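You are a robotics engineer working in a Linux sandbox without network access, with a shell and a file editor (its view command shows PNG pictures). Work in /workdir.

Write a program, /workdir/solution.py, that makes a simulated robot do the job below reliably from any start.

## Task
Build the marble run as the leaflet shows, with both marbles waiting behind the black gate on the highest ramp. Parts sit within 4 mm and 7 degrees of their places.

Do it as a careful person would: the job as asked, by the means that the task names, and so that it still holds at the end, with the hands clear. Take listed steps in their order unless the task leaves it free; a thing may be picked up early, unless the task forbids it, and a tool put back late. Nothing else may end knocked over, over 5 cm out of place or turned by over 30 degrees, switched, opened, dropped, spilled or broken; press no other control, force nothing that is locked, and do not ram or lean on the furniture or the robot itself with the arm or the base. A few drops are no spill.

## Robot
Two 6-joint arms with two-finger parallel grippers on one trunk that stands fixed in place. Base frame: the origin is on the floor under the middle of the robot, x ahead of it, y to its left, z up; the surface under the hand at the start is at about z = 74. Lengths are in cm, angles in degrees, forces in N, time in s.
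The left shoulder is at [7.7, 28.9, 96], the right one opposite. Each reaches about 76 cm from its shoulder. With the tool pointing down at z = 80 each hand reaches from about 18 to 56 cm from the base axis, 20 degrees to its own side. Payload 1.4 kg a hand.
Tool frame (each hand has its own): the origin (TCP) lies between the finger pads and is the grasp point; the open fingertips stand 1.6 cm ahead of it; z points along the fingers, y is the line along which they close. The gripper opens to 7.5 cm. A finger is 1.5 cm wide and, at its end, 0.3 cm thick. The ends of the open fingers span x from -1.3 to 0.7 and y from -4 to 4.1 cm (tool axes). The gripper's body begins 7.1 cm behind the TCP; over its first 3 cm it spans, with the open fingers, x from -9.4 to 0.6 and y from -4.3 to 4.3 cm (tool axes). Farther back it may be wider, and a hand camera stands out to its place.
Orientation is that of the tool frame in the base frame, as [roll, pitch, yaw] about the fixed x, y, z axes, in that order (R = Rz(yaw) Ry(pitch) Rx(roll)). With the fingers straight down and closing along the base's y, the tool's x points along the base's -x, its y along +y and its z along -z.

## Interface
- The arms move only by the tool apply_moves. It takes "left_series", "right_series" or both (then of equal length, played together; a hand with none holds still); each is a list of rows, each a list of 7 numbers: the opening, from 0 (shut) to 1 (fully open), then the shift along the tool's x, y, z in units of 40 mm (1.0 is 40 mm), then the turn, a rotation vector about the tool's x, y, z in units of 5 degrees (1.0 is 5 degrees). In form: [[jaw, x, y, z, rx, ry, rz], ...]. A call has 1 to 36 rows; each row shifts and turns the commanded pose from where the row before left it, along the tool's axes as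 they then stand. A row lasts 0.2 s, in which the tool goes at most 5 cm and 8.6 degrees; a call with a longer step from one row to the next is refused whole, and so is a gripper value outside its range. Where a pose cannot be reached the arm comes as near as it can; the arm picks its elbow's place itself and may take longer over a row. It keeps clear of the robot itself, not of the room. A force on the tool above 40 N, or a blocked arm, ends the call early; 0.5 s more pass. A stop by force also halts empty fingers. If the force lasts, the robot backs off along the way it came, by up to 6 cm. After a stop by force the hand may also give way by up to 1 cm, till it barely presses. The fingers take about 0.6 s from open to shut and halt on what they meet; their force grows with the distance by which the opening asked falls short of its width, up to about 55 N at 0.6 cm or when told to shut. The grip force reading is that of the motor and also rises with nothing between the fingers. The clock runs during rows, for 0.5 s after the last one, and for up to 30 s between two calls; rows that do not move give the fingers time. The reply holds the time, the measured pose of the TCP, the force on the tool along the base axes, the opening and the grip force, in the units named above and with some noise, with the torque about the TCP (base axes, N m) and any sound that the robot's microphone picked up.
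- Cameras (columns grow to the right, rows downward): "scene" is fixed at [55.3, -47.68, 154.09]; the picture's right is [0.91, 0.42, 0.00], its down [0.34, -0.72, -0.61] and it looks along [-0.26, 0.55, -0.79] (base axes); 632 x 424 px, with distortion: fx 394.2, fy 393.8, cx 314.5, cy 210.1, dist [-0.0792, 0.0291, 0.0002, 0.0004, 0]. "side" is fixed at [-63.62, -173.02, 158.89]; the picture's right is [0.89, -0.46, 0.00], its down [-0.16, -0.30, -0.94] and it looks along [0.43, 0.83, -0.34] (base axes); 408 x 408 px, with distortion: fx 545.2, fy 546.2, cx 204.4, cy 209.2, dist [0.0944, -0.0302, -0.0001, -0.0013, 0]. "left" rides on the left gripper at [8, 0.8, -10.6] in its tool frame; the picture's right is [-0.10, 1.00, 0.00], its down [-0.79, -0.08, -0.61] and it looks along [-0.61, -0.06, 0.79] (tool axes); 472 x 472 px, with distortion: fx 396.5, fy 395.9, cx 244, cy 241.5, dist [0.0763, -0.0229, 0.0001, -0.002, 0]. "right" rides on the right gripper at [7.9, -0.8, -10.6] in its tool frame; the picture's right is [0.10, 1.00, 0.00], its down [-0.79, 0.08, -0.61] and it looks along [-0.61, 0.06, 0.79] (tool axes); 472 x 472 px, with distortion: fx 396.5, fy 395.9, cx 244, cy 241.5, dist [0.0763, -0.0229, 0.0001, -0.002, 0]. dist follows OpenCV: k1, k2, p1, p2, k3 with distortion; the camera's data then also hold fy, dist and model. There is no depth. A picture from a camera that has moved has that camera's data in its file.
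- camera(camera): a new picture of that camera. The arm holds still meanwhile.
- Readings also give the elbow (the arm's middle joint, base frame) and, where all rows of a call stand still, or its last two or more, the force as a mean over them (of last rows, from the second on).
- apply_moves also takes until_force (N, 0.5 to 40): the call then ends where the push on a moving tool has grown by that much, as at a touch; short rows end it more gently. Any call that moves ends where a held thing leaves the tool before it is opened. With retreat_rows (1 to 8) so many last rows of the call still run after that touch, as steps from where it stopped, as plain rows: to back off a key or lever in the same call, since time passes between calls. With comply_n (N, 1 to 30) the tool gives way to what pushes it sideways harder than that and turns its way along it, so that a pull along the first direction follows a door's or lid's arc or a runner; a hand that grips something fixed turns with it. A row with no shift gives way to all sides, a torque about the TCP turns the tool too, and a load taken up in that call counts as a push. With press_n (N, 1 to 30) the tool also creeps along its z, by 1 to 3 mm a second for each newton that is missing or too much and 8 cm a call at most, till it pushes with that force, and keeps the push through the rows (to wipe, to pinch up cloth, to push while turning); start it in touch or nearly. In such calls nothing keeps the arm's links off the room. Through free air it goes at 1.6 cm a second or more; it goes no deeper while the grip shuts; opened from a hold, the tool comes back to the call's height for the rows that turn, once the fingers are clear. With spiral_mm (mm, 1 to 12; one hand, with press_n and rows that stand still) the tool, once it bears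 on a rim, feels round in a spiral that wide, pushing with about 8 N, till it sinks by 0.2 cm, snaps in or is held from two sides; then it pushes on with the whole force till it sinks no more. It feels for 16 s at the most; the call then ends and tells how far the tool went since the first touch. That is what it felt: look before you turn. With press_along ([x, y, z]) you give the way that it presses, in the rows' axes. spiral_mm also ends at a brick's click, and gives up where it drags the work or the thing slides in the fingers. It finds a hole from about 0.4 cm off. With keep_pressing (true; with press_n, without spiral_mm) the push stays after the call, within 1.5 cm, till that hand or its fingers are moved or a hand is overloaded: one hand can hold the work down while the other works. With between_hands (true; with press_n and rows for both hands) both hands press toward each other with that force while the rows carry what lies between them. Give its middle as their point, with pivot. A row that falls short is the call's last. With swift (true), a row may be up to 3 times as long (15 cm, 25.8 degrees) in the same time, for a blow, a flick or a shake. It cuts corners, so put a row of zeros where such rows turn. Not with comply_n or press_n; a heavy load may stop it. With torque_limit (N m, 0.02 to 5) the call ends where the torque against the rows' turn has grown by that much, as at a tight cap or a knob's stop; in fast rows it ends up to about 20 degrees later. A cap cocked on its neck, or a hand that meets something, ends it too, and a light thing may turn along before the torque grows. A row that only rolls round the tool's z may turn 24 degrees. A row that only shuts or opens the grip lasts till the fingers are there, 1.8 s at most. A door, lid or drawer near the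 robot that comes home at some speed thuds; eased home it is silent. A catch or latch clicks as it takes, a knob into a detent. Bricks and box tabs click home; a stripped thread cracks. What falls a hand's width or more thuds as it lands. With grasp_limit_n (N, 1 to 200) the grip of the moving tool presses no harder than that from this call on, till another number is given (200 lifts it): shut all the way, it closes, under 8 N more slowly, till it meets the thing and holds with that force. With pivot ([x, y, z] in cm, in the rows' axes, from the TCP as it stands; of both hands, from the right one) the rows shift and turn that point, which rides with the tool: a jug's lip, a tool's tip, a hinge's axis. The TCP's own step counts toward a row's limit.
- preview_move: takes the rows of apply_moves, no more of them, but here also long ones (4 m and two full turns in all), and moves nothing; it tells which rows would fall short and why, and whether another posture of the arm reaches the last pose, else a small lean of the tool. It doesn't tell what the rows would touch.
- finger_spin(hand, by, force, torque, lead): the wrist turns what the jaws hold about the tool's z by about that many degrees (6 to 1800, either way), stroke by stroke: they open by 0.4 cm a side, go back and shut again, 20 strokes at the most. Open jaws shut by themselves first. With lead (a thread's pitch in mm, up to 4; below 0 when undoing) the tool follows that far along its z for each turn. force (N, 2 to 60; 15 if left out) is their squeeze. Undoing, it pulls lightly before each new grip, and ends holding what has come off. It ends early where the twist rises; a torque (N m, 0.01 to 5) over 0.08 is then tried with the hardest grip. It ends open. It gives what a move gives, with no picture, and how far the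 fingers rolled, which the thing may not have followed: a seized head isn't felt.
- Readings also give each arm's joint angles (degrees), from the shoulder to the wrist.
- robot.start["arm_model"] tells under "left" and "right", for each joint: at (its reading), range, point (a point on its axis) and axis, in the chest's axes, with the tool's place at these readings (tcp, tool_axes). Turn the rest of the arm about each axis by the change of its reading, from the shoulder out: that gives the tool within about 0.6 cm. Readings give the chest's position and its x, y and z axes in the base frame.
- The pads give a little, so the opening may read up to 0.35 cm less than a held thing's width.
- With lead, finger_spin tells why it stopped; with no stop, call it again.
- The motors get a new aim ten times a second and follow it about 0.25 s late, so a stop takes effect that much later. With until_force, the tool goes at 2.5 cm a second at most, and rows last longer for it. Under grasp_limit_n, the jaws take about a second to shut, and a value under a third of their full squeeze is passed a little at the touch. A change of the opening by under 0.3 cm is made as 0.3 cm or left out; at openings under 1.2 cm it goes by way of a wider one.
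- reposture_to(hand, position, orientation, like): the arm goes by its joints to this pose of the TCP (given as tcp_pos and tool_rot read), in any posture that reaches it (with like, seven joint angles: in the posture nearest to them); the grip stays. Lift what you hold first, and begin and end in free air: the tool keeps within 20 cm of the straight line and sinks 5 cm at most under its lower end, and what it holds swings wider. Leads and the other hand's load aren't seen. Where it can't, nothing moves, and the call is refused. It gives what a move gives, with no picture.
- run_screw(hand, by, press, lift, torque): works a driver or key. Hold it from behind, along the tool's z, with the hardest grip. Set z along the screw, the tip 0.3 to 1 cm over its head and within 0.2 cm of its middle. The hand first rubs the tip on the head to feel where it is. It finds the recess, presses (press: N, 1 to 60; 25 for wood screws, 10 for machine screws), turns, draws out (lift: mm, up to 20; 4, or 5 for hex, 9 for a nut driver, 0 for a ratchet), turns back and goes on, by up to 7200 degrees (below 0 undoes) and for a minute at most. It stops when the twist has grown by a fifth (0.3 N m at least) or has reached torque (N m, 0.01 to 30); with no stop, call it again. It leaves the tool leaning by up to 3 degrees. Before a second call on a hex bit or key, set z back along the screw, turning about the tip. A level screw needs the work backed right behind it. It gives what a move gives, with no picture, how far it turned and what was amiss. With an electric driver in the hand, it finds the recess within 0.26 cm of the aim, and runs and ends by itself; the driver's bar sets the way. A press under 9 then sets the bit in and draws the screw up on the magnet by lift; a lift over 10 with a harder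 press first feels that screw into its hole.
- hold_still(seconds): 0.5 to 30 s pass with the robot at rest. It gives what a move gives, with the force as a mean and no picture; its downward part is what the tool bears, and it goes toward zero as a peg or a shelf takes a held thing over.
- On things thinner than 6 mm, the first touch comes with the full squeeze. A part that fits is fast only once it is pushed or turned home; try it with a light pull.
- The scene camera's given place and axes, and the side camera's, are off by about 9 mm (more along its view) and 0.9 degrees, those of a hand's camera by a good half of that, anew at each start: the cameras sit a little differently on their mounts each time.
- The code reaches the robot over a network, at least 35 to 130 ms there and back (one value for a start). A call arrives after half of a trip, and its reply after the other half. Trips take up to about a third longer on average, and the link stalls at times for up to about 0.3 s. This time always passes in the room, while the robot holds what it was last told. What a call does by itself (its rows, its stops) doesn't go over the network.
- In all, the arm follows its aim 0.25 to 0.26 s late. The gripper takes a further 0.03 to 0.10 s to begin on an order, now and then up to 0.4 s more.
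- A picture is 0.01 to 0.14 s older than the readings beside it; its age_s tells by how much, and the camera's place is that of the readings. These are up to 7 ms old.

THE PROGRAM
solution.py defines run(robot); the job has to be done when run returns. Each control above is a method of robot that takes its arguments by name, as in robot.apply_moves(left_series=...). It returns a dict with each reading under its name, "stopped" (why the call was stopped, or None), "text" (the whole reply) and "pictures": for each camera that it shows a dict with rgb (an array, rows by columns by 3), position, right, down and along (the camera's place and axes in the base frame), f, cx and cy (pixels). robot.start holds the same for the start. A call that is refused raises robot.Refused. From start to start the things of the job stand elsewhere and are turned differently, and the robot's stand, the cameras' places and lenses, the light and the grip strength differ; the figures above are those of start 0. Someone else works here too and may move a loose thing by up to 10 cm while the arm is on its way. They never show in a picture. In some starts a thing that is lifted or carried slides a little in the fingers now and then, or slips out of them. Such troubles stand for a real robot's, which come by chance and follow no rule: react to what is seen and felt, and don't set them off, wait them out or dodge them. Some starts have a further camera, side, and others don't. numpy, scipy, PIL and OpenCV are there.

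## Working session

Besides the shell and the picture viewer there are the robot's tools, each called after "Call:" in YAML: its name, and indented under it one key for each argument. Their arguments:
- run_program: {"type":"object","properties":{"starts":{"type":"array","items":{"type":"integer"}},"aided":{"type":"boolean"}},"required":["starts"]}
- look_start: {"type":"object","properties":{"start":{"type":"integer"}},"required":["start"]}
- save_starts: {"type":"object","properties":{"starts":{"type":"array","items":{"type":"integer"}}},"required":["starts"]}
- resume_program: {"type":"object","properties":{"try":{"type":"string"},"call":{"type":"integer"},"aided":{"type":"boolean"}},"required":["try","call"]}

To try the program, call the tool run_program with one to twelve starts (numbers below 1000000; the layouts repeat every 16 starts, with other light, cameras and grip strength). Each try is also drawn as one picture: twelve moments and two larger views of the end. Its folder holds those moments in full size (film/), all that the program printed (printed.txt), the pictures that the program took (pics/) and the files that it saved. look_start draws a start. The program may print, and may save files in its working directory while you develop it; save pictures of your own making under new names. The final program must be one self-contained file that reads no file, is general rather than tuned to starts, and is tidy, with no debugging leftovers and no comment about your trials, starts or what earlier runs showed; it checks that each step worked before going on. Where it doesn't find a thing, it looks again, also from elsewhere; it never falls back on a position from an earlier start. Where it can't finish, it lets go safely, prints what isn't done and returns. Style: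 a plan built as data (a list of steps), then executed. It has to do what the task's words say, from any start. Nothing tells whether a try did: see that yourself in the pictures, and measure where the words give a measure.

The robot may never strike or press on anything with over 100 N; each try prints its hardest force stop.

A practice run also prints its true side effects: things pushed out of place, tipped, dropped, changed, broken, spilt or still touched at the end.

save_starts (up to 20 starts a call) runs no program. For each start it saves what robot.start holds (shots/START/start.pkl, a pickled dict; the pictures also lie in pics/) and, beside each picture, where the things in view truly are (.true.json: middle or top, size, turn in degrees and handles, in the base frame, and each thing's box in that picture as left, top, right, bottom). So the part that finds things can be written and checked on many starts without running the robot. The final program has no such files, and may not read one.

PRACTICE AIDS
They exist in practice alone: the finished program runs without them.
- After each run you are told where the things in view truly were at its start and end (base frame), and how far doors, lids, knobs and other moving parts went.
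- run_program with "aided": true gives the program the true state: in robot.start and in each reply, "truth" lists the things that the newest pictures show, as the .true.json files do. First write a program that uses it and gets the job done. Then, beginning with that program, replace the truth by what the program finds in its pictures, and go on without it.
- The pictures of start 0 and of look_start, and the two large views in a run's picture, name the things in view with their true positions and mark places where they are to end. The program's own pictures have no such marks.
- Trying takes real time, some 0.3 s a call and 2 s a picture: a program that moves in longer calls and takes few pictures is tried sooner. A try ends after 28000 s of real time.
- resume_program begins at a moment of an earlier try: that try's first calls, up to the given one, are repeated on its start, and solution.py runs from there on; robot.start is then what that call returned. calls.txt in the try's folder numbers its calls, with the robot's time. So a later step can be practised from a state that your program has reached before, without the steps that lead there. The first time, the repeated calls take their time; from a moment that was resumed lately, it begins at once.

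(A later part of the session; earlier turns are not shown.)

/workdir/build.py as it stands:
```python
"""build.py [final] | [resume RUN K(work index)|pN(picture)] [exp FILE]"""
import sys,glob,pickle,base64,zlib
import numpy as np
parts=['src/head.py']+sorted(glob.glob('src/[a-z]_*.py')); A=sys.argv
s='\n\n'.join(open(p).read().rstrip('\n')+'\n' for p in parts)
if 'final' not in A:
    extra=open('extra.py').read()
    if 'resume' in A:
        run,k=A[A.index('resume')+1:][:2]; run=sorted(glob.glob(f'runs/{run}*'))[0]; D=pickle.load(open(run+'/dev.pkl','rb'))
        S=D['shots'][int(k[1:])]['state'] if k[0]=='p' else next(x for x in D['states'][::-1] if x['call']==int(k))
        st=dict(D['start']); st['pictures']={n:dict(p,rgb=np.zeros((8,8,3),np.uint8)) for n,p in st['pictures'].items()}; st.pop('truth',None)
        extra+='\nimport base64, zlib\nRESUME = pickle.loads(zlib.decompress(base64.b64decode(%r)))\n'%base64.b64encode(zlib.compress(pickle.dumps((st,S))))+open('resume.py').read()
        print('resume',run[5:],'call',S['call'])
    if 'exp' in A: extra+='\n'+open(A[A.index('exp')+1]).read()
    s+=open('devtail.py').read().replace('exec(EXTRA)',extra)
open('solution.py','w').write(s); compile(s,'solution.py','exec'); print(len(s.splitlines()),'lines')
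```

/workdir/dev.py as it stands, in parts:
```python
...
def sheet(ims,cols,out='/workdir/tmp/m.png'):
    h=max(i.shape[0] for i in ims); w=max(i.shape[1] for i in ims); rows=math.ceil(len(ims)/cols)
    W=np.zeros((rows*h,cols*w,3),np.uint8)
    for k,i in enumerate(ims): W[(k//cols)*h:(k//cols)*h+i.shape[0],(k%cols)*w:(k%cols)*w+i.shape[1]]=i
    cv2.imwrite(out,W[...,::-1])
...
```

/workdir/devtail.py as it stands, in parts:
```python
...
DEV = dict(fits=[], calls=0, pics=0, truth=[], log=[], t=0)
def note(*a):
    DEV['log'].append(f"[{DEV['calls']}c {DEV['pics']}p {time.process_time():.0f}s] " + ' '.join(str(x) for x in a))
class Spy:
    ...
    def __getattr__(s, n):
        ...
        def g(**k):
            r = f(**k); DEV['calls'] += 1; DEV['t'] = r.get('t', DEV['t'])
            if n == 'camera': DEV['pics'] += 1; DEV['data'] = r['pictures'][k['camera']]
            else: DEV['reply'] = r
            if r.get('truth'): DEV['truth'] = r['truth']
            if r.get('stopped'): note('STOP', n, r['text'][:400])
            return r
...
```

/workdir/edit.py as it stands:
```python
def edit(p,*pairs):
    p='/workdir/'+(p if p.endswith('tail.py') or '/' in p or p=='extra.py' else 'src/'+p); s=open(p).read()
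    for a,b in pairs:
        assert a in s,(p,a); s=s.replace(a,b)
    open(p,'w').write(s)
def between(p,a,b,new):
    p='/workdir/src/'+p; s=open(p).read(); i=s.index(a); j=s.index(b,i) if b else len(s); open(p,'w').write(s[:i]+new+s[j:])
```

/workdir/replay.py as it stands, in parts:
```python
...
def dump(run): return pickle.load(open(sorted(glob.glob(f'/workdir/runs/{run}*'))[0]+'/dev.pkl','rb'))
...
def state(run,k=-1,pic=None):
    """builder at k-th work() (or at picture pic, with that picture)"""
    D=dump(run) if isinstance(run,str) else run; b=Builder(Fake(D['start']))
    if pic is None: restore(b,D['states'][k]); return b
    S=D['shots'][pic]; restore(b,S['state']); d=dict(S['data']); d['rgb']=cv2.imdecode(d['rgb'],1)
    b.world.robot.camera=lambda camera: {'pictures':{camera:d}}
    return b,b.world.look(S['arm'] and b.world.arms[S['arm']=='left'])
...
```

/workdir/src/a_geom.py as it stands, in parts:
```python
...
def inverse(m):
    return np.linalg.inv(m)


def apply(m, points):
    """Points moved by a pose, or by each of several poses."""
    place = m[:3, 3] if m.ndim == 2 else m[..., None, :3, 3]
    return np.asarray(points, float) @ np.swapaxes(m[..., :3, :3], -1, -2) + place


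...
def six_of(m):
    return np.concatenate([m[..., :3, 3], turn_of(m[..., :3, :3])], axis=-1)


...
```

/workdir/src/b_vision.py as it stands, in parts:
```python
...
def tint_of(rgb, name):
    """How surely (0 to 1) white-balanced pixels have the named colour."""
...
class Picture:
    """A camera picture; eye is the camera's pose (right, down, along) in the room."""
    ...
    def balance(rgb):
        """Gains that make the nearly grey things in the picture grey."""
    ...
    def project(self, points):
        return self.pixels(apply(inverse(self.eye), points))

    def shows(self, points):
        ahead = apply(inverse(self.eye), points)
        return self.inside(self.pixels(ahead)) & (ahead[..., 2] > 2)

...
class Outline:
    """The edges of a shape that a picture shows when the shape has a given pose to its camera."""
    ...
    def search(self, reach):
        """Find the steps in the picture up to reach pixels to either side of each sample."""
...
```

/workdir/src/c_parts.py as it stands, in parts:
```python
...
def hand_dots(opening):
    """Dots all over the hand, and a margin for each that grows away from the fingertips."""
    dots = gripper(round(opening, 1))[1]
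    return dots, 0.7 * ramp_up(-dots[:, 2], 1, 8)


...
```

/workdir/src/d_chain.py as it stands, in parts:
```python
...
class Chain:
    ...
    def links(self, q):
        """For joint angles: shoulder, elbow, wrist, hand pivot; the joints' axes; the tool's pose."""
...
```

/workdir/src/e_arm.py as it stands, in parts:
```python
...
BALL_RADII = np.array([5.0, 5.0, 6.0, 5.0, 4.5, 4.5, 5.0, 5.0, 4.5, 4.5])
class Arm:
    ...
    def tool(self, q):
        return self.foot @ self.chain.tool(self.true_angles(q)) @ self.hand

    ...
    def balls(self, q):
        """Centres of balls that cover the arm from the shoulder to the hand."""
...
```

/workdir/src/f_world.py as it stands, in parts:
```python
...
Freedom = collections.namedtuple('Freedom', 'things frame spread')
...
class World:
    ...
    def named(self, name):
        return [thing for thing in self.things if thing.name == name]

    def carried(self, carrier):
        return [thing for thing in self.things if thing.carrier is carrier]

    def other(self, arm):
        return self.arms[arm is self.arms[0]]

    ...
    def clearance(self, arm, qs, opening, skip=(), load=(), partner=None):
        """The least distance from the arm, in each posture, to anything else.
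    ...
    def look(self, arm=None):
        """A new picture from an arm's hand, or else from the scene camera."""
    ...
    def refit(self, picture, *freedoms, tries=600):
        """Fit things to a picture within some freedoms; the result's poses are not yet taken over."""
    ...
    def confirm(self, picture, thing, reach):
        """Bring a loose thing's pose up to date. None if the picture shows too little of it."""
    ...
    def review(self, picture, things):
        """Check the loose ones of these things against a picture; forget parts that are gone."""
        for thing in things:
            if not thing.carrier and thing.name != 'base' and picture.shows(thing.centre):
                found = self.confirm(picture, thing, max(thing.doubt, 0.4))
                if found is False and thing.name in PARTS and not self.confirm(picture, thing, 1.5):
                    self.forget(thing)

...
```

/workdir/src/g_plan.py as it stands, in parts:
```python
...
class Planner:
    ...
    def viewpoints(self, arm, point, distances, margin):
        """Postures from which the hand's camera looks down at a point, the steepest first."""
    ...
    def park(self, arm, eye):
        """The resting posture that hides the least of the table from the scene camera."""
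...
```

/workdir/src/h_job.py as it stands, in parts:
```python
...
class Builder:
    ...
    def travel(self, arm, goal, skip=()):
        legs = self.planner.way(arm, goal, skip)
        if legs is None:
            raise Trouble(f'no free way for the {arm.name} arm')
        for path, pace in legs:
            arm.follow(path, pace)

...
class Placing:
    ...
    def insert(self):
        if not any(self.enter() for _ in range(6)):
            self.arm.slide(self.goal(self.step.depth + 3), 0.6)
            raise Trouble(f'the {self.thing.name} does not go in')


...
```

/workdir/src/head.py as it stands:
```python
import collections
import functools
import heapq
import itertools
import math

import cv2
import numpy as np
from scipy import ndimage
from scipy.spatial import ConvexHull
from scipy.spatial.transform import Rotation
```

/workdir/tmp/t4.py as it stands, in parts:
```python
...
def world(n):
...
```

View /workdir/tmp/m.png

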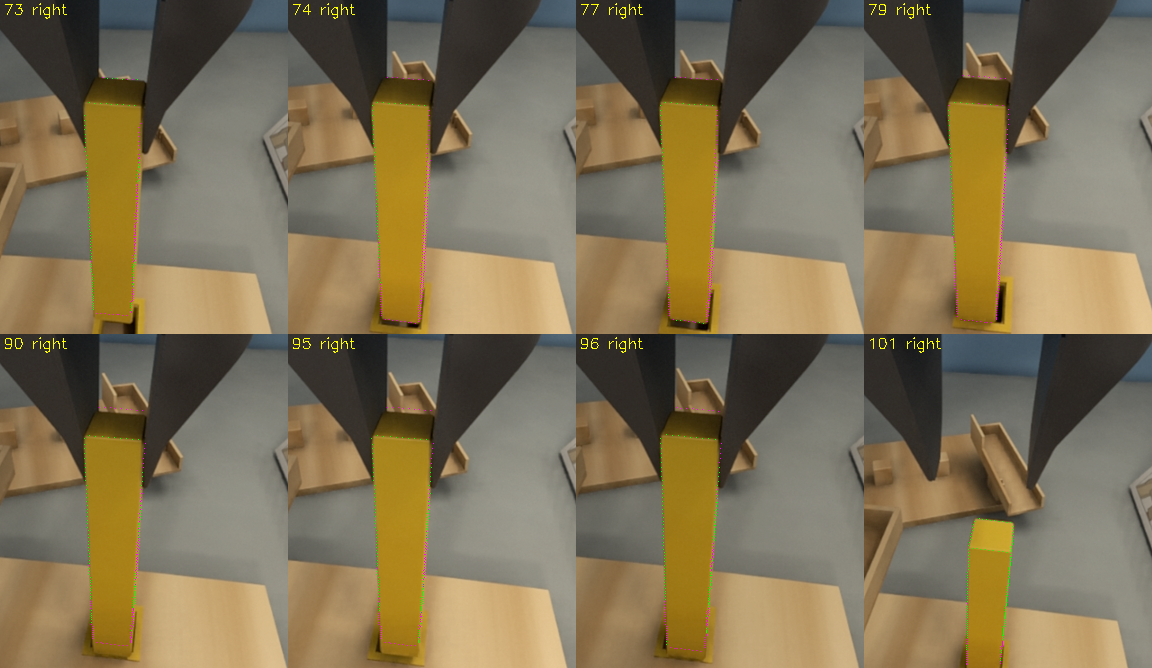

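```bash
cd /workdir && cat > tmp/p5.py <<'EOF'
import sys; sys.path.insert(0,'/workdir')
from replay import *
np.set_printoptions(precision=2,suppress=True,linewidth=200)
D=dump('018')
for n in (72,74):
    b,p=state(D,pic=n); t,=b.world.carried(p.arm)
    raw=cv2.imdecode(D['shots'][n]['data']['rgb'],1).astype(np.float32); print(n,'gains',Picture.balance(raw))
    for row in (70,140):
        f=b.world.refit(p,Freedom([t],t.pose,[1e-3]*6),tries=0); px=f.outlines[0].pixels; xs=px[np.abs(px[:,1]-row)<2,0]; print(' model x',np.sort(xs))
        x0=int(xs.min()); c=p.rgb[row,x0-5:x0+7]; s=c.sum(1)+12
        print(c.T.astype(int)); print(tint_of(c,'yellow'))
EOF
python3 tmp/p5.py;  python3 view.py 018 2 4 72:0@160,330,260,472 74:0@160,330,260,472
```

```text
72 gains [0.96 0.98 1.04]
 model x [241.93 242.09 243.03 243.21 289.5 ]
[[117 117 120 126 135 145 147 136 114  98  93  91]
 [116 117 117 118 121 123 120 109  90  77  73  73]
 [109 109 107 100  86  70  53  36  19  11  12  13]]
[0.   0.   0.   0.   0.   0.   0.16 0.69 1.   1.   1.   1.  ]
 model x [237.5  239.72 291.67]
[[120 120 121 125 134 145 151 148 137 120 107 100]
 [120 120 119 119 121 124 124 119 108  94  84  80]
 [114 113 110 102  89  73  57  43  31  19  14  13]]
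[0.   0.   0.   0.   0.   0.   0.1  0.51 0.87 1.   1.   1.  ]
74 gains [0.96 0.98 1.04]
 model x [240.59 243.29 289.94]
[[156 156 156 157 157 160 164 164 159 158 159 160]
 [122 122 122 122 122 122 124 122 117 115 115 115]
 [ 80  79  79  78  73  65  57  45  31  22  18  15]]
[0.   0.   0.   0.   0.   0.   0.   0.   0.37 0.73 0.95 1.  ]
 model x [236.94 239.9  292.89]
[[111 111 112 113 118 131 149 162 164 160 157 157]
 [111 111 112 112 113 118 127 131 128 122 117 116]
 [106 106 106 104  98  89  78  64  47  31  21  18]]
[0.   0.   0.   0.   0.   0.   0.   0.   0.24 0.7  0.99 1.  ]
72; right; yello 0.44/206
74; right; yello 0.25/210
```

View /workdir/tmp/m.png

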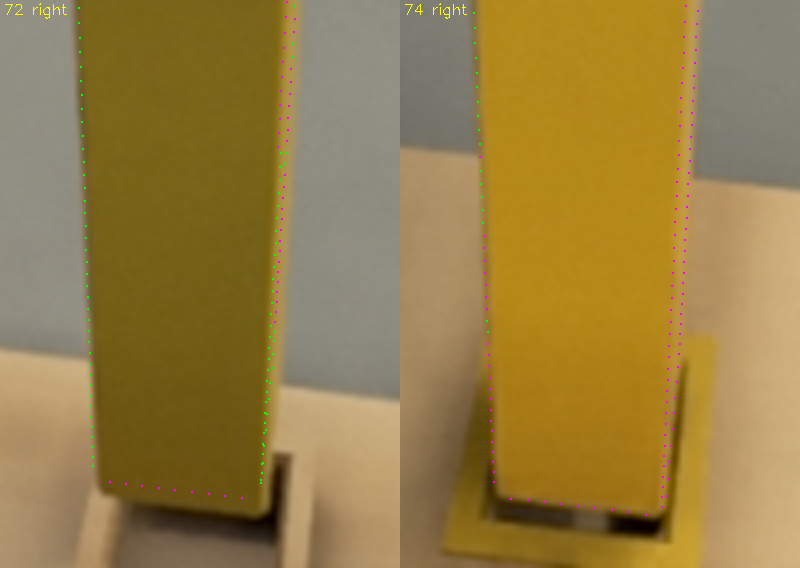

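```bash
cd /workdir && ./lg 018 "WORK ramp on the red" -v | sed -n 11,32p | cut -c1-170; grep -n "^42[0-1]\|^ *42[0-1]" runs/018_start0/calls.txt | cut -c1-600; python3 view.py 018 4 0.7 131 132 133 134 143 144:0 146 147
```

```text
[360c 130p] . follow left [-.41 -.31 .68 -.51 -.69 -.3]
[362c 131p] held by left .57/208 [-. .01 .02 -.03 -.18 .33]
[363c 131p] . follow right [.21 -.17 -1.02 .22 .47 .24]
[364c 132p] held by right .62/400 [-.02 .03 -.31 -.12 -.05 -.38]
[365c 132p] . follow right [-.07 .38 -1.23 -.44 -.41 -.51]
[366c 133p] held by right .64/375 [.35 .11 -.24 .4 -.23 .94]
[367c 133p] . follow right [.45 -.06 -1.32 -1.42 -1.04 -.09]
[368c 133p] . pulse [. . .42 1.5 1.3 -.07] -> [-.01 -.27 .03 .62 .51 -.] K [1. 1.59 1.1 .89]
[369c 133p] . pulse [. . .36 1.5 .99 -.09] -> [.02 .01 .18 -. .09 -.] K [1.2 1.79 1.3 .95]
[370c 133p] . pulse [. . .32 1.5 1.03 -.09] -> [-.02 . .13 .21 .51 -.] K [1.3 1.9 1.5 1.02]
[371c 133p] . pulse [. . .3 1.5 .74 -.11] -> [.01 -.01 .11 .07 -.01 -.1] K [1.41 1.9 1.7 1.1]
[372c 133p] grip right 0 .22
[373c 133p] grip right 5.1 5.09
[374c 133p] TROUBLE the ramp was not gripped as meant
[374c 133p] WORK ramp on the red post
[374c 133p] route ramp [34.7 -1.12 103.54] ['pass right 4.1 [-5.2 . 4.3] [.9 . -.5]', 'put right 1.2 [-5.2 . 4.3] [.9 . -.5]']
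[375c 133p] resync right
[376c 133p] . follow right [6.44 .09 -.84 .37 4.65 .41]
[377c 133p] resync right
[378c 133p] . follow right [7.52 .21 -1.3 1.5 6.69 2.1]
[380c 134p] held by left .57/206 [.32 .01 -.15 -.01 -6.07 .47]
[382c 135p] held by right .63/386 [-.11 .09 -.35 .26 .36 -.17]
420:420 811.4 s apply_moves
421:421 812.2 s reposture_to
131; left; ramp 0.57/208
132; right; ramp 0.62/400
133; right; ramp 0.64/375
134; left; ramp 0.56/207
143; right; gate 0.47/103; post  0.72/219
144; right; gate 0.41/102
146; right; gate 0.51/99; post  0.71/222
147; right; gate 0.56/100
```

View /workdir/tmp/m.png

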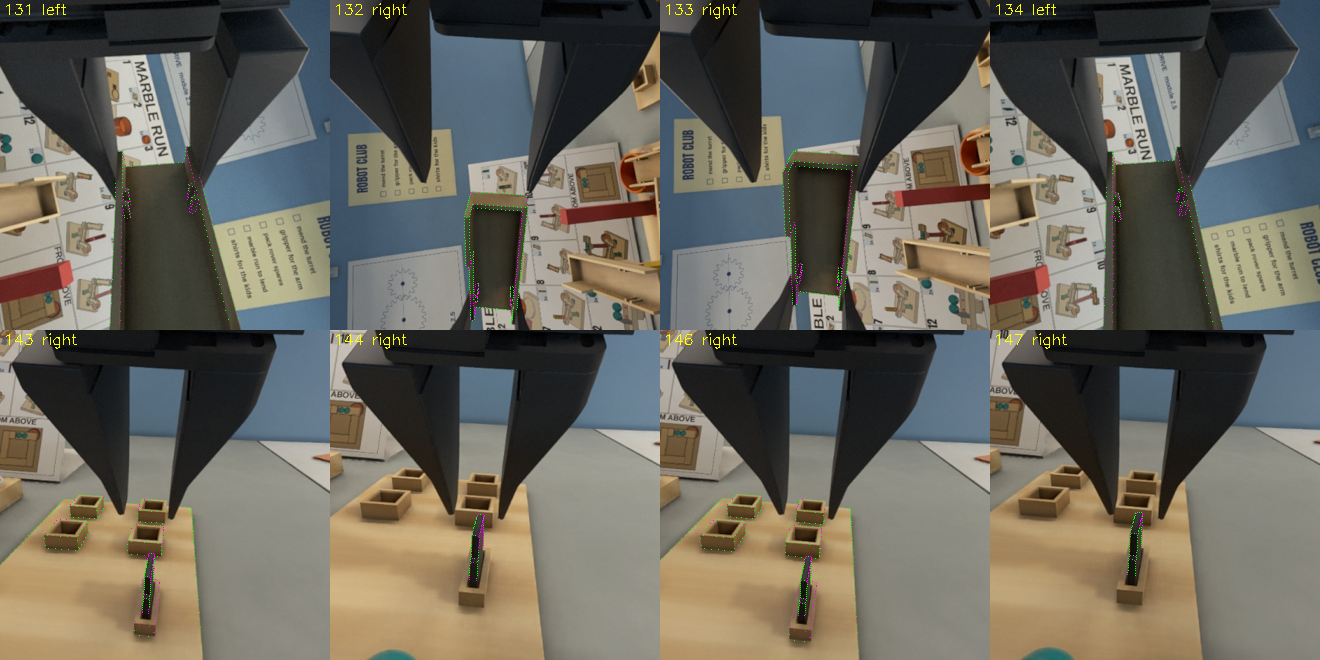

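```bash
cd /workdir && cat ba.py | head -60; cat > tmp/p6.py <<'EOF'
import sys; sys.path.insert(0,'/workdir')
from replay import *
np.set_printoptions(precision=1,suppress=True,linewidth=200)
D=dump('018')
for s in D['sends'][-4:]: print(s[0],s[1],s[3][-1],s[4],s[-1])
b=state(D); print(b.world.arms[0].chain.limits, b.world.arms[0].q)
for R in ('017','018'):
  D=dump(R)
  for n,S in D['shots'].items():
    g=[t for t in S['things'] if t[0]=='gate']
    if g and S['arm']:
        b,p=state(D,pic=n); c=apply(g[0][1],(0,0,2))
        if p.shows(c): 
            e=apply(inverse(g[0][1]),p.eye[:3,3]); print(R,n,e,p.project(c))
EOF
python3 tmp/p6.py
```

```text
"""bundle adjustment of shape parameters over dev.pkl pictures"""
from dev import *
load('a_geom','b_vision','c_parts','d_chain')
from scipy.spatial import cKDTree
def shots(run):
    return pickle.load(open(sorted(glob.glob(f'/workdir/runs/{run}*'))[0]+'/dev.pkl','rb'))['shots']
def picture(S):
    d=dict(S['data']); d['rgb']=cv2.imdecode(d['rgb'],1); p=Picture(d); p.eye=S['eye']; p.arm=S['arm']
    for a in S['arms']:
        if a['name']==S['arm']: p.blank(hand_shape(a['width'],True).solids,a['pose'])
    p.hiders=[(hand_shape(a['width'],a['name']==S['arm']),a['pose']) for a in S['arms']]
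    return p
def views_of(run,name,kinds,least=0.35,which=None):
    out=[]
    for n,S in shots(run).items():
        if not S['arm'] or (which and n not in which): continue
        F=[f for f in S['fits'] if name in f['names'] and f['match']>least and f['count']>40]
        if not F: continue
        f=max(F,key=lambda f:f['match']*f['count']); p=picture(S); T=f['poses'][f['names'].index(name)]
        C=inverse(p.eye)
        H=[(s,C@m) for s,m in p.hiders]+[(kinds[t[0]].hider,C@t[1]) for t in S['things'] if t[0] in kinds and not (t[0]==name and np.linalg.norm(t[1][:3,3]-T[:3,3])<2.5) and t[0] not in('leaflet',)]
        out.append([p,C@T,H,n])
    return out
def bundle(make,P,views,fixed=(),rounds=(4,3,2,1.5,1.2,1,1),prior=0.3):
    names=[k for k in P if k not in fixed]; P=dict(P); P0=dict(P)
    for w in rounds:
        sh=make(**P); sh2=[make(**{**P,k:P[k]+1e-3}) for k in names]
        A=np.eye(len(names))/prior**2; b=np.array([P0[k]-P[k] for k in names])/prior**2; keep=[]; ms=[]
        for v in views:
            p,seen,H,_=v; o=Outline(p,sh,seen,H)
            if len(o)<15: keep.append(None); continue
            o.search(6); eye=inverse(seen)[:3,3]; rows=sh.samples(eye)[0][:,0]; idx=cKDTree(rows).query(o.points)[1]
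            near=(o.strength*np.exp(-.5*(o.offsets/w)**2))**2; tot=near.sum(1)+1e-9; aim=(near*o.offsets).sum(1)/tot; wt=tot/(tot+.1)*o.weights
            Jp=np.array([o.shifts(seen@nudge(e*1e-3))*1e3 for e in np.eye(6)]).T
            Js=np.array([((p.pixels(apply(seen,s.samples(eye)[0][idx,0]))-o.pixels)*o.normals).sum(1)*1e3 if len(s.samples(eye)[0])==len(rows) else np.zeros(len(o)) for s in sh2]).T.reshape(len(o),-1)
            Hpp=(Jp.T*wt)@Jp+np.diag([4,4,4,.5,.5,.5]); Hps=(Jp.T*wt)@Js; bp=Jp.T@(wt*aim)
            A+=(Js.T*wt)@Js-Hps.T@np.linalg.solve(Hpp,Hps); b+=Js.T@(wt*aim)-Hps.T@np.linalg.solve(Hpp,bp); keep.append((Hpp,Hps,bp))
            ms.append((o.strength*np.exp(-.5*o.offsets**2)).max(1).mean())
        d=np.linalg.solve(A,b)
        for k,x in zip(names,d): P[k]+=x
        for v,k in zip(views,keep):
            if k: v[1]=v[1]@nudge(np.linalg.solve(k[0],k[2]-k[1]@d))
    print('match',np.round(ms,2)); sd=np.sqrt(np.diag(np.linalg.inv(A)))
    print(', '.join(f'{k} {P[k]:.3f}±{s:.3f}' for k,s in zip(names,sd)))
    return P
def show(shape,views,k=2,cols=2,crop=None):
    ims=[]
    for i,(p,seen,H,n) in enumerate(views):
        o=Outline(p,shape,seen,H); o.search(3); h=(o.strength*np.exp(-.5*o.offsets**2)).max(1)
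        im=cv2.resize(np.clip(255*(p.rgb/255)**.8,0,255).astype(np.uint8),None,fx=k,fy=k,interpolation=cv2.INTER_CUBIC)
        for u,g in zip(o.pixels,h):
            x,y=np.rint((u+.5)*k-.5).astype(int); im[y:y+1+(k>2),x:x+1+(k>2)]=(0,255,0) if g>.4 else (255,0,255)
        if crop is None:
            a=(np.maximum(o.pixels.min(0)-12,0)*k).astype(int); b=((o.pixels.max(0)+12)*k).astype(int); im=im[a[1]:b[1],a[0]:b[0]][::-1,::-1]
        else:
            x0,y0,x1,y1=(int(c*k) for c in crop[i]); im=im[::-1,::-1][y0:y1,x0:x1]
        ims.append(np.ascontiguousarray(im))
    sheet(ims,cols)
def seg(shape,a,b,n1,n2,tint,n,kind=0):
    a,b=np.array(a,float),np.array(b,float)
right [ -1.3 -14.3 150.5  16.4  89.6   2. ] [ -1.4 -14.2 150.5  15.7  89.6   1.6] [ -1.3 -13.9 151.   16.   89.6   1.7] 416
right [ -1.3 -13.9 151.   16.   89.6   1.7] [ -1.6  -2.6 153.3   1.5  89.2   1.5] [ -1.6  -2.4 153.8   1.8  89.4   1.4] 418
right [ -1.4  -2.4 154.5   1.   89.5   1.8] [ -1.4 -13.1 150.1  15.1  89.3   1.8] [ -1.5 -12.8 150.2  15.   89.5   1.8] 422
right [ -1.5 -12.8 150.2  15.   89.5   1.8] [ -1.6  -2.4 153.5   1.   89.3   1.5] [ -1.6  -1.9 153.7   1.2  89.4   1.4] 424
[[-148.  -88.    2.  -88.    2. -118.]
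 [ 173.  118.  175.   88.  178.  118.]] [ -1.5  -1.5 154.    0.2  89.5   1.5]
017 8 [-36.3  -7.7  31.5] [ 13.7 344. ]
017 9 [-45.8   6.5  31.7] [367.2 314. ]
017 28 [ 3.   8.9 24.3] [326.6 190. ]
017 29 [ 3.5  8.5 19.9] [329.9 218.5]
017 30 [ 3.5  8.8 21.3] [317.7 209.8]
017 38 [-71.1  -3.9  20.9] [129.3 451.7]
017 40 [-70.4  -4.   18.5] [124.6 467.8]
017 61 [-64.2  -8.2  20.4] [159.7 443.2]
017 63 [-63.5  -8.1  17.8] [159.2 461.8]
017 64 [-39.3   2.9  25.2] [253.6 328.4]
017 65 [-39.3   2.5  22.7] [252.  345.5]
017 66 [-39.3   2.6  22.7] [254.5 345.8]
017 67 [-39.2   2.5  21.2] [254.4 360.6]
017 68 [-39.3   2.7  20.3] [253.2 368.2]
017 69 [-39.9   2.9  27.4] [249.9 312.5]
017 87 [-30.1  -8.8  40. ] [111.9 121.4]
017 99 [ -2.  -11.1  33.1] [197.9 159.9]
017 117 [-56.9  -0.5  29.4] [114.9 447.2]
018 105 [-30.2  -9.   40.3] [117.9 121.9]
018 143 [-1.4 14.5 15.3] [260.5  98.7]
018 144 [-1.3 13.5 11.4] [260.3 154.8]
018 145 [-1.3 14.3 15.5] [261.4  89.4]
018 146 [-1.3 14.4 15.3] [263.3 100.5]
018 147 [-1.4 13.4 11.4] [264.2 158.1]
018 148 [-1.3 14.1 15.4] [263.8  86.7]
018 149 [-1.4 13.3 11.4] [264.1 155. ]
```

```bash
cd /workdir && cat resume.py; cat > tmp/x1.py <<'EOF'
def experiment(b):
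    w=b.world; arm=w.arms[0]; gate,=w.named('gate'); robot=w.robot
    now=arm.chain.tool(arm.aim)
    def prev(qs):
        tools=np.array([now,*arm.chain.tool(np.array(qs))]); steps=six_of(inverse(tools[:-1])@tools[1:])/(4,4,4,5,5,5)
        return robot.preview_move(right_series=np.c_[np.ones(len(steps)),steps].tolist())
    r=prev([arm.aim+np.array([0,k*2.,k*.3,-k*2.3,0,0]) for k in range(1,6)]); note(r.keys(), r['text'])
    r=prev([arm.aim+np.array([0,0,k*2,-k*2,0,0]) for k in range(1,10)]); note(r['text'])
    r=prev([arm.aim+np.array([0,-k*4,0,k*4,0,0]) for k in range(1,10)]); note(r['text'])
    arm.opening=7.5
    done=[]
    for k in range(7):
        qs=b.planner.viewpoints(arm,gate.centre,(19,22),1.5)
        eyes=(arm.tool(qs)@arm.mount)[:,:3,3]
        i=np.abs(apply(inverse(gate.pose),eyes)[:,0]).argmax() if not done else np.linalg.norm(eyes[:,None]-done,axis=2).min(1).argmax()
        done.append(eyes[i])
        try: b.travel(arm,qs[i])
        except Trouble: continue
        p=w.look(arm); w.confirm(p,gate,0.5); w.review(p,w.named('post board')+w.named('marble'))
EOF
python3 build.py resume 018 p147 exp tmp/x1.py
```

```text
_init = Builder.__init__
def _resumed(b, robot):
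    st, S = RESUME; robot.start = st; keep = Arm.resync; Arm.resync = lambda a: None
    _init(b, robot); Arm.resync = keep; DEV['calls'], DEV['pics'] = S['call'], S['pic']; DEV['start'] = st
    w = b.world; w.things = [Thing(t['name'], w.kinds[t['name']], t['local']) for t in S['things']]
    for t, d in zip(w.things, S['things']):
        c = d['carrier']; vars(t).update(d); t.carrier = None if c is None else w.things[c] if isinstance(c, int) else w.arms[c == 'left']
    for a, d in zip(w.arms, S['arms']): vars(a).update(d); a.grasp = a.grasp and Grasp(*a.grasp)
    b.built = {k: w.things[i] for k, i in S['built'].items()}; DEV['builder'] = b; DEV['world'] = w
Builder.__init__ = _resumed
Builder.survey = lambda b: None
resume 018_start0 call 419
2302 lines
```

```bash
cd /workdir && cat >> tmp/x1.py <<'EOF'
def run(robot): experiment(Builder(robot))
EOF
python3 - <<'EOF'
import sys; sys.path.insert(0,'/workdir')
from edit import *
edit('devtail.py',("if r.get('stopped'): note('STOP', n, r['text'][:400])","if n != 'preview_move' and (r.get('stopped') or 'out of reach' in r.get('text', '')): note('STOP', n, r.get('stopped'), r['text'].split('\\nt:')[0][:300].replace('\\n', ' | '))"))
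EOF
python3 build.py resume 018 p147 exp tmp/x1.py
```

```text
resume 018_start0 call 419
2303 lines
```

Call:
resume_program:
  try: "018_start0"
  call: 419
  aided: true

```text
start 0: the program ran to its end; ended at 864 s after 20 calls; force stops 0; side effects: none; picture: runs/019_start0/film.png
truly, at the start (base frame, cm): marble run base middle [41.3, -2.3, 75.5], turned -94.0 degrees; catch cup middle [31.9, -22.5, 76.3], turned -93.0 degrees; red post middle [45.4, -22.8, 83.2], turned -93.0 degrees; wooden ramp middle [24.0, 22.4, 78.4], turned -71.0 degrees; yellow post middle [45.0, -30.3, 81.4], turned -93.0 degrees; wooden ramp middle [30.1, 24.5, 78.4], turned -71.0 degrees; green post middle [39.4, -22.4, 79.6], turned -93.0 degrees; wooden ramp middle [36.1, 26.6, 78.4], turned -71.0 degrees; blue post middle [35.7, -30.2, 77.8], turned 119.0 degrees; wooden ramp middle [43.7, 23.7, 78.1], turned -68.0 degrees; start gate middle [31.5, -30.5, 76.7], turned -93.0 degrees; glass marble middle [21.9, -11.6, 75.2], turned 93.0 degrees; glass marble middle [24.3, -28.1, 76.3], turned -93.0 degrees; ramp board middle [32.3, 25.3, 75.6], turned -71.0 degrees; post board middle [34.2, -26.2, 75.1], turned -93.0 degrees; marble run leaflet middle [66.9, 4.3, 87.3], turned -95.0 degrees
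truly, at the end (base frame, cm): marble run base middle [41.3, -2.3, 75.5], turned -94.0 degrees; catch cup middle [47.4, -8.8, 78.0], turned 113.0 degrees; red post middle [47.2, -3.7, 82.9], turned -93.0 degrees; wooden ramp middle [47.2, -4.4, 92.5], turned 87.0 degrees; yellow post middle [42.7, 3.6, 81.1], turned -3.0 degrees; wooden ramp middle [35.4, -0.3, 85.2], turned -94.0 degrees; green post middle [35.4, -0.9, 79.3], turned -4.0 degrees; wooden ramp middle [39.3, -8.2, 81.6], turned -4.0 degrees; blue post middle [39.9, -8.2, 77.5], turned 86.0 degrees; wooden ramp middle [43.3, 3.6, 88.8], turned 177.0 degrees; start gate middle [31.5, -30.5, 76.7], turned -93.0 degrees; glass marble middle [21.9, -11.6, 75.2], turned 93.0 degrees; glass marble middle [24.3, -28.1, 76.3], turned -93.0 degrees; post board middle [34.2, -26.2, 75.1], turned -93.0 degrees
[439c 154p 3s] end, robot time 863.7
```

```bash
cd /workdir && cut -c1-700 runs/019_start0/log.txt | head -50; cat > tmp/p7.py <<'EOF'
import sys; sys.path.insert(0,'/workdir')
from replay import *
D=dump('019'); ims=[]
for n in D['shots']:
    b,p=state(D,pic=n); g,=b.world.named('gate'); b.world.confirm(p,g,.5); k=4
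    im=cv2.resize(np.clip(255*(p.rgb/255)**.6,0,255).astype(np.uint8),None,fx=k,fy=k,interpolation=cv2.INTER_CUBIC)
    o=Outline(p,g.kind.shape,inverse(p.eye)@g.pose)
    for u in o.pixels: x,y=np.rint((u+.5)*k-.5).astype(int); im[y:y+2,x:x+2]=(255,0,255)
    x,y=(p.project(g.centre)*k).astype(int); ims.append(im[max(y-190,0):y+190,max(x-160,0):x+160][::-1,::-1])
sheet(ims,4)
EOF
python3 tmp/p7.py
```

```text
[420c 147p 1s] dict_keys(['stopped', 'text', 'every row is in reach', 'truth', 'pictures']) every row is in reach
[421c 147p 1s] right hand would fall short: row 2, 3, 4, 5, 6, 7, 8, 9 (row 2: the arm would meet the robot's body; short by 0.9 cm and 0.0 degrees; no clear posture reaches the last pose from here; it does with the tool turned by [1.0, 30.0, 1.0] degrees about the base axes)
[422c 147p 1s] right hand would fall short: row 7, 8, 9 (row 7: the arm would meet the robot's body; short by 1.3 cm and 0.0 degrees; no clear posture reaches the last pose from here; it does with the tool turned by [-18.0, 22.0, -9.0] degrees about the base axes)
[439c 154p 3s] end, robot time 863.7
```

View /workdir/tmp/m.png

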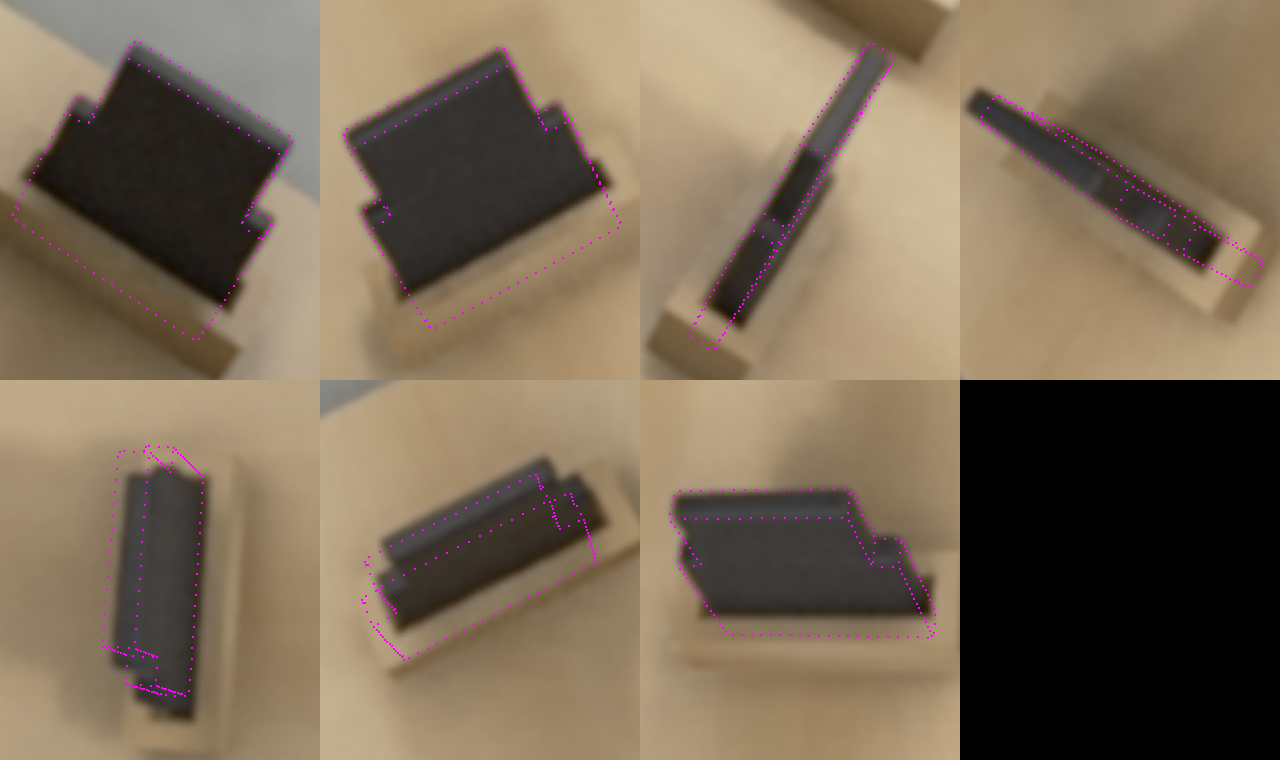

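```bash
cd /workdir && cat > tmp/x2.py <<'EOF'
def experiment(b):
    w=b.world; robot=w.robot; rng=np.random.default_rng(1); out=[]
    for arm in w.arms: b.park(arm)
    things=w.things; w.things=[]
    for arm,count in zip(w.arms,(500,150)):
        now=arm.chain.tool(arm.aim)
        qs=rng.uniform((-100,-50,100,-85,35,-110),(100,60,170,85,145,110),(20000,6))
        if arm.name=='left': pass
        T=arm.tool(qs); ok=(T[:,2,3]>76)&(T[:,2,3]<118)&(T[:,0,3]>15)&(T[:,2,2]<0.2); qs=qs[ok][:4000]
        c=w.clearance(arm,qs,7.5,partner=w.other(arm).q); k=np.flatnonzero((c>-1))[:count]
        for q,cl in zip(qs[k],c[k]):
            via=np.array([q[0],-10,90,60,90,0]); mid=q.copy(); mid[1]=min(q[1],0); mid[2]=min(q[2],110)
            path=np.r_[np.linspace(arm.aim,via,3)[1:],np.linspace(via,mid,4)[1:],np.linspace(mid,q,4)[1:]]
            tools=np.array([now,*arm.chain.tool(path)]); steps=six_of(inverse(tools[:-1])@tools[1:])/(4,4,4,5,5,5)
            try: r=robot.preview_move(**{arm.name+'_series':np.c_[np.ones(len(steps)),steps].tolist()})['text']
            except robot.Refused as e: r='REFUSED '+str(e)
            out.append((arm.name,q,cl,r))
    w.things=things; DEV['exp']=out
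def run(robot): experiment(Builder(robot))
EOF
python3 build.py resume 018 p147 exp tmp/x2.py; sed -n 60,80p ba.py
```

```text
resume 018_start0 call 419
2302 lines
    a,b=np.array(a,float),np.array(b,float)
    for t in (np.arange(n)+.5)/n: shape.add_samples([a+t*(b-a),unit(b-a),n1,n2],kind,tint)
def ring(shape,r,z,up,out,tint,at,n):
    for pt in circle(r,z,n,at):
        away=unit(pt-(*at,z)); shape.add_samples([pt,np.cross(EZ,away),up*EZ,out*away],0,tint)
def ring(shape,r,z,up,out,tint,at,n,kind=0):
    for pt in circle(r,z,n,at):
        away=unit(pt-(*at,z)); shape.add_samples([pt,np.cross(EZ,away),up*EZ,out*away],kind,tint)
```

Call:
resume_program:
  try: "018_start0"
  call: 419

```text
start 0: the program ran to its end; ended at 848 s after 651 calls; force stops 0; side effects: none; picture: runs/020_start0/film.png
truly, at the start (base frame, cm): marble run base middle [41.3, -2.3, 75.5], turned -94.0 degrees; catch cup middle [31.9, -22.5, 76.3], turned -93.0 degrees; red post middle [45.4, -22.8, 83.2], turned -93.0 degrees; wooden ramp middle [24.0, 22.4, 78.4], turned -71.0 degrees; yellow post middle [45.0, -30.3, 81.4], turned -93.0 degrees; wooden ramp middle [30.1, 24.5, 78.4], turned -71.0 degrees; green post middle [39.4, -22.4, 79.6], turned -93.0 degrees; wooden ramp middle [36.1, 26.6, 78.4], turned -71.0 degrees; blue post middle [35.7, -30.2, 77.8], turned 119.0 degrees; wooden ramp middle [43.7, 23.7, 78.1], turned -68.0 degrees; start gate middle [31.5, -30.5, 76.7], turned -93.0 degrees; glass marble middle [21.9, -11.6, 75.2], turned 93.0 degrees; glass marble middle [24.3, -28.1, 76.3], turned -93.0 degrees; ramp board middle [32.3, 25.3, 75.6], turned -71.0 degrees; post board middle [34.2, -26.2, 75.1], turned -93.0 degrees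; marble run leaflet middle [66.9, 4.3, 87.3], turned -95.0 degrees
truly, at the end (base frame, cm): marble run base middle [41.3, -2.3, 75.5], turned -94.0 degrees; catch cup middle [47.4, -8.8, 78.0], turned 113.0 degrees; red post middle [47.2, -3.7, 82.9], turned -93.0 degrees; wooden ramp middle [47.2, -4.4, 92.5], turned 87.0 degrees; yellow post middle [42.7, 3.6, 81.1], turned -3.0 degrees; wooden ramp middle [35.4, -0.3, 85.2], turned -94.0 degrees; green post middle [35.4, -0.9, 79.3], turned -4.0 degrees; wooden ramp middle [39.3, -8.2, 81.6], turned -4.0 degrees; wooden ramp middle [43.3, 3.6, 88.8], turned 177.0 degrees; start gate middle [31.5, -30.5, 76.7], turned -93.0 degrees; glass marble middle [21.9, -11.6, 75.2], turned 93.0 degrees; glass marble middle [24.3, -28.1, 76.3], turned -93.0 degrees
[1070c 147p 5s] end, robot time 816.5
```

```bash
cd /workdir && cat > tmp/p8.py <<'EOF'
import sys,re; sys.path.insert(0,'/workdir')
from replay import *
np.set_printoptions(precision=0,suppress=True,linewidth=200)
D=dump('020'); E=D['exp']; b=state(D); w=b.world
why=collections.Counter(re.sub(r'[-\d.]+','#',r.split('(')[1].split(';')[0]) if '(' in r else r[:40] for _,_,_,r in E); print(why)
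import matplotlib; matplotlib.use('Agg'); import matplotlib.pyplot as plt
fig,ax=plt.subplots(1,3,figsize=(13,4.3))
for n,q,c,r in E:
    arm=w.arms[n=='left']; bad='short' in r; m=re.search(r'short by ([\d.]+)',r); col='r' if 'body' in r else 'b' if bad else 'g'
    P=arm.chain.links(q); ax[0].plot(q[2],q[1],'.',c=col); ax[1].plot(q[2],q[3],'.',c=col)
    B=arm.balls(q); ax[2].plot(np.linalg.norm(P[0][3]-P[0][0]),min(c,6),'.',c=col)
plt.tight_layout(); plt.savefig('tmp/m.png',dpi=80)
EOF
python3 tmp/p8.py
```

```text
Counter({'every row is in reach': 619, "row #: the arm would meet the robot's body": 29, 'row #: the arm would meet the other arm': 2})Traceback (most recent call last):
  File "/workdir/tmp/p8.py", line 6, in <module>
    import matplotlib; matplotlib.use('Agg'); import matplotlib.pyplot as plt
    ^^^^^^^^^^^^^^^^^
ModuleNotFoundError: No module named 'matplotlib'
```

View /workdir/tmp/m.png

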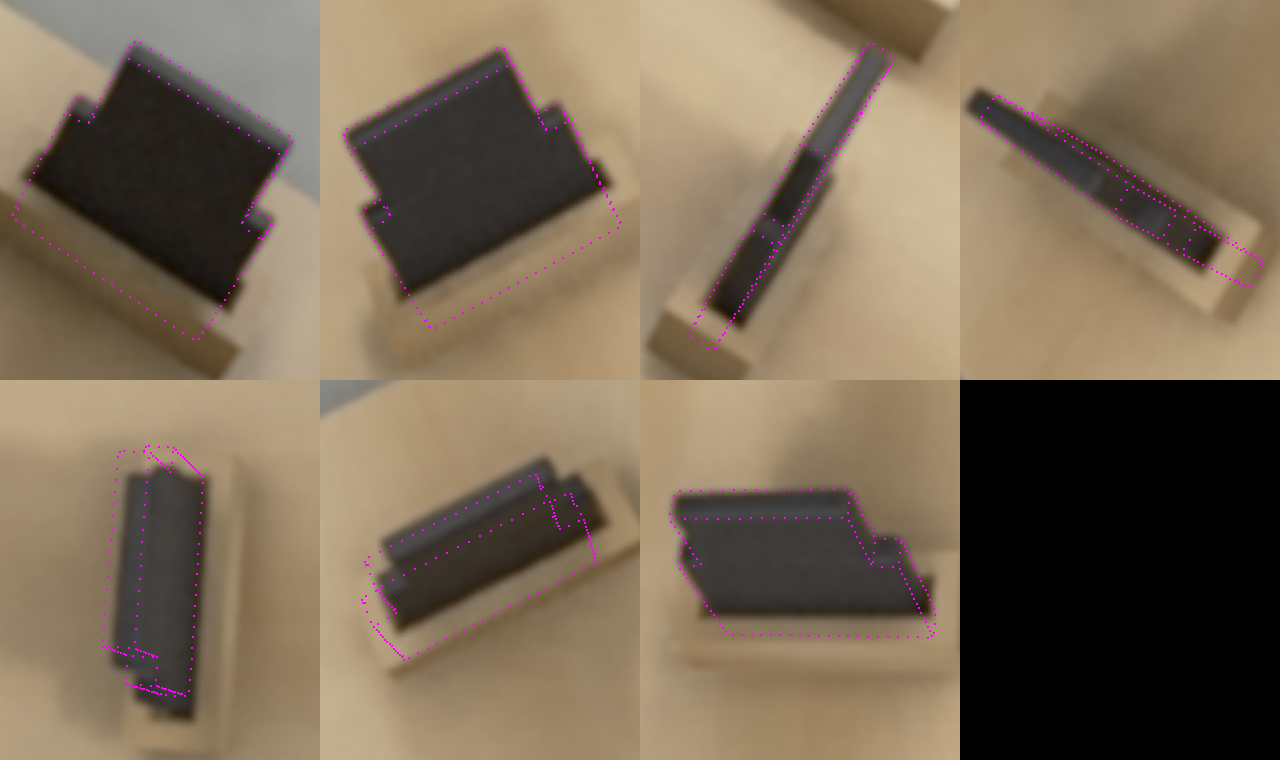

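```bash
cd /workdir && cat > tmp/p8.py <<'EOF'
import sys,re; sys.path.insert(0,'/workdir')
from replay import *
np.set_printoptions(precision=0,suppress=True,linewidth=200)
D=dump('020'); E=D['exp']; b=state(D); w=b.world; R=[]
for n,q,c,r in E:
    arm=w.arms[n=='left']; m=re.search(r'short by ([\d.]+)',r)
    P=arm.chain.links(q)[0]; B=arm.balls(q); dots=apply(arm.tool(q),hand_dots(7.5)[0]); f=arm.chain.foot
    seg=lambda X: np.linalg.norm(X-np.c_[np.full(len(X),f[0]),np.full(len(X),f[1]),np.clip(X[:,2],87,f[2])],axis=1)
    R.append(('body' in r,q[2],(seg(B[6:])-BALL_RADII[6:]).min(),seg(dots).min(),c))
    if 'body' in r: print(n[0],q,'cl %.1f'%c,m[1],'balls %.1f dots %.1f'%R[-1][2:4],r.split(':')[1].split('(')[0])
R=np.array(R); np.set_printoptions(precision=1); g=R[R[:,0]==0]
print(np.sort(g[:,1])[-25:]); print(np.sort(g[:,2])[:25]); print(np.sort(g[:,3])[:25])
EOF
python3 tmp/p8.py
```

```text
r [ 67. -44. 158.  53. 137.  36.] cl 1.0 1.4 balls 7.6 dots 0.8  row 7, 8 
r [ 40. -48. 151.  43. 124.  31.] cl 4.8 5.0 balls 11.6 dots 5.6  row 8 
r [-89. -40. 157.  37.  52.  19.] cl 0.5 4.1 balls 10.3 dots 5.0  row 8 
r [-81. -48. 154.  65.  50. -35.] cl 0.1 1.1 balls 7.1 dots 0.4  row 7, 8 
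r [ 65. -31. 153.  41. 134. -12.] cl 2.3 2.2 balls 11.3 dots 4.2  row 8 
r [-19.  38. 135.  49.  71.  34.] cl -1.0 1.2 balls 15.0 dots 9.9  row 8 
r [ 30.   4. 148.  47. 137.  33.] cl 0.3 4.7 balls 13.1 dots 3.8  row 8 
r [-16.  -8. 158.  29.  47.   9.] cl 0.8 6.1 balls 11.1 dots 3.8  row 8 
r [-55. -20. 143.  62.  74.   5.] cl -1.0 4.8 balls 12.2 dots 3.4  row 8 
r [-75. -29. 160.  81.  53.  10.] cl 0.9 1.5 balls 2.2 dots 1.1  row 7, 8 
r [ 34.  -3. 151.  34. 115.  16.] cl 0.8 3.6 balls 13.7 dots 5.0  row 8 
r [-41. -33. 157.  44.  65.  13.] cl -0.4 9.7 balls 9.3 dots 2.6  row 8 
r [ 33.  30. 120.  60.  76.  45.] cl 1.4 0.8 balls 22.4 dots 17.0  row 8 
r [ 95.   2. 166.  80. 134.  -9.] cl -0.5 8.5 balls 0.5 dots 0.7  row 8 
r [ 11. -12. 139.  65.  80.  11.] cl 0.3 1.7 balls 13.2 dots 5.3  row 8 
r [ 34.   1. 135.  45.  51. -14.] cl 0.5 0.6 balls 19.2 dots 10.0  row 8 
r [ -5.  18. 149.   9.  67.  17.] cl -0.9 1.2 balls 16.4 dots 9.6  row 8 
r [ 15. -35. 146.  33.  85.   6.] cl 6.0 0.4 balls 15.3 dots 7.8  row 8 
r [ 60.   9. 144.  44. 142.  25.] cl -0.8 1.9 balls 15.4 dots 6.1  row 8 
r [ -0. -10. 153.  72. 139. -97.] cl 0.4 0.8 balls 7.0 dots 4.7  row 8 
r [-21.  -7. 149.  55.  47. -15.] cl 0.2 7.6 balls 11.6 dots 2.1  row 8 
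l [ 71. -45. 147.  55. 120.  12.] cl 3.7 6.5 balls 12.3 dots 3.1  row 8 
l [ 80. -45. 159.  60. 140.  62.] cl -0.2 6.8 balls 7.0 dots 4.0  row 8 
l [ 29.  -5. 163. -33.  45.   8.] cl -0.6 1.2 balls 10.3 dots 15.5  row 8 
l [ -3. -31. 146.  51. 113.  26.] cl 3.5 3.3 balls 13.0 dots 4.4  row 8 
l [ 27. -10. 139.  56.  97.  13.] cl 2.3 1.3 balls 15.3 dots 5.7  row 8 
l [ 28.   5. 151.  19.  64.  56.] cl -0.3 1.5 balls 15.2 dots 14.8  row 8 
l [ 50.  30. 129. -14.  37.  55.] cl 0.4 1.9 balls 24.6 dots 25.4  row 8 
l [ -4.  16. 152.   0.  57. -19.] cl -0.8 1.9 balls 14.4 dots 10.3  row 8 
[163.6 163.7 164.2 164.6 164.7 165.  165.3 165.8 165.8 165.9 166.  166.4 166.5 166.6 166.9 166.9 167.  167.8 168.2 168.3 168.4 169.  169.2 169.5 169.7]
[6.7 7.  7.2 7.3 7.6 7.7 7.7 7.7 8.  8.  8.2 8.3 8.4 8.4 8.5 8.6 8.9 8.9 9.1 9.2 9.2 9.2 9.4 9.5 9.5]
[ 5.3  5.7  5.9  6.7  7.1  7.1  7.2  7.3  7.5  7.6  7.8  7.9  8.   8.1  8.2  8.4  8.5  8.6  8.6  8.9  9.   9.6 10.  10.  10. ]
```

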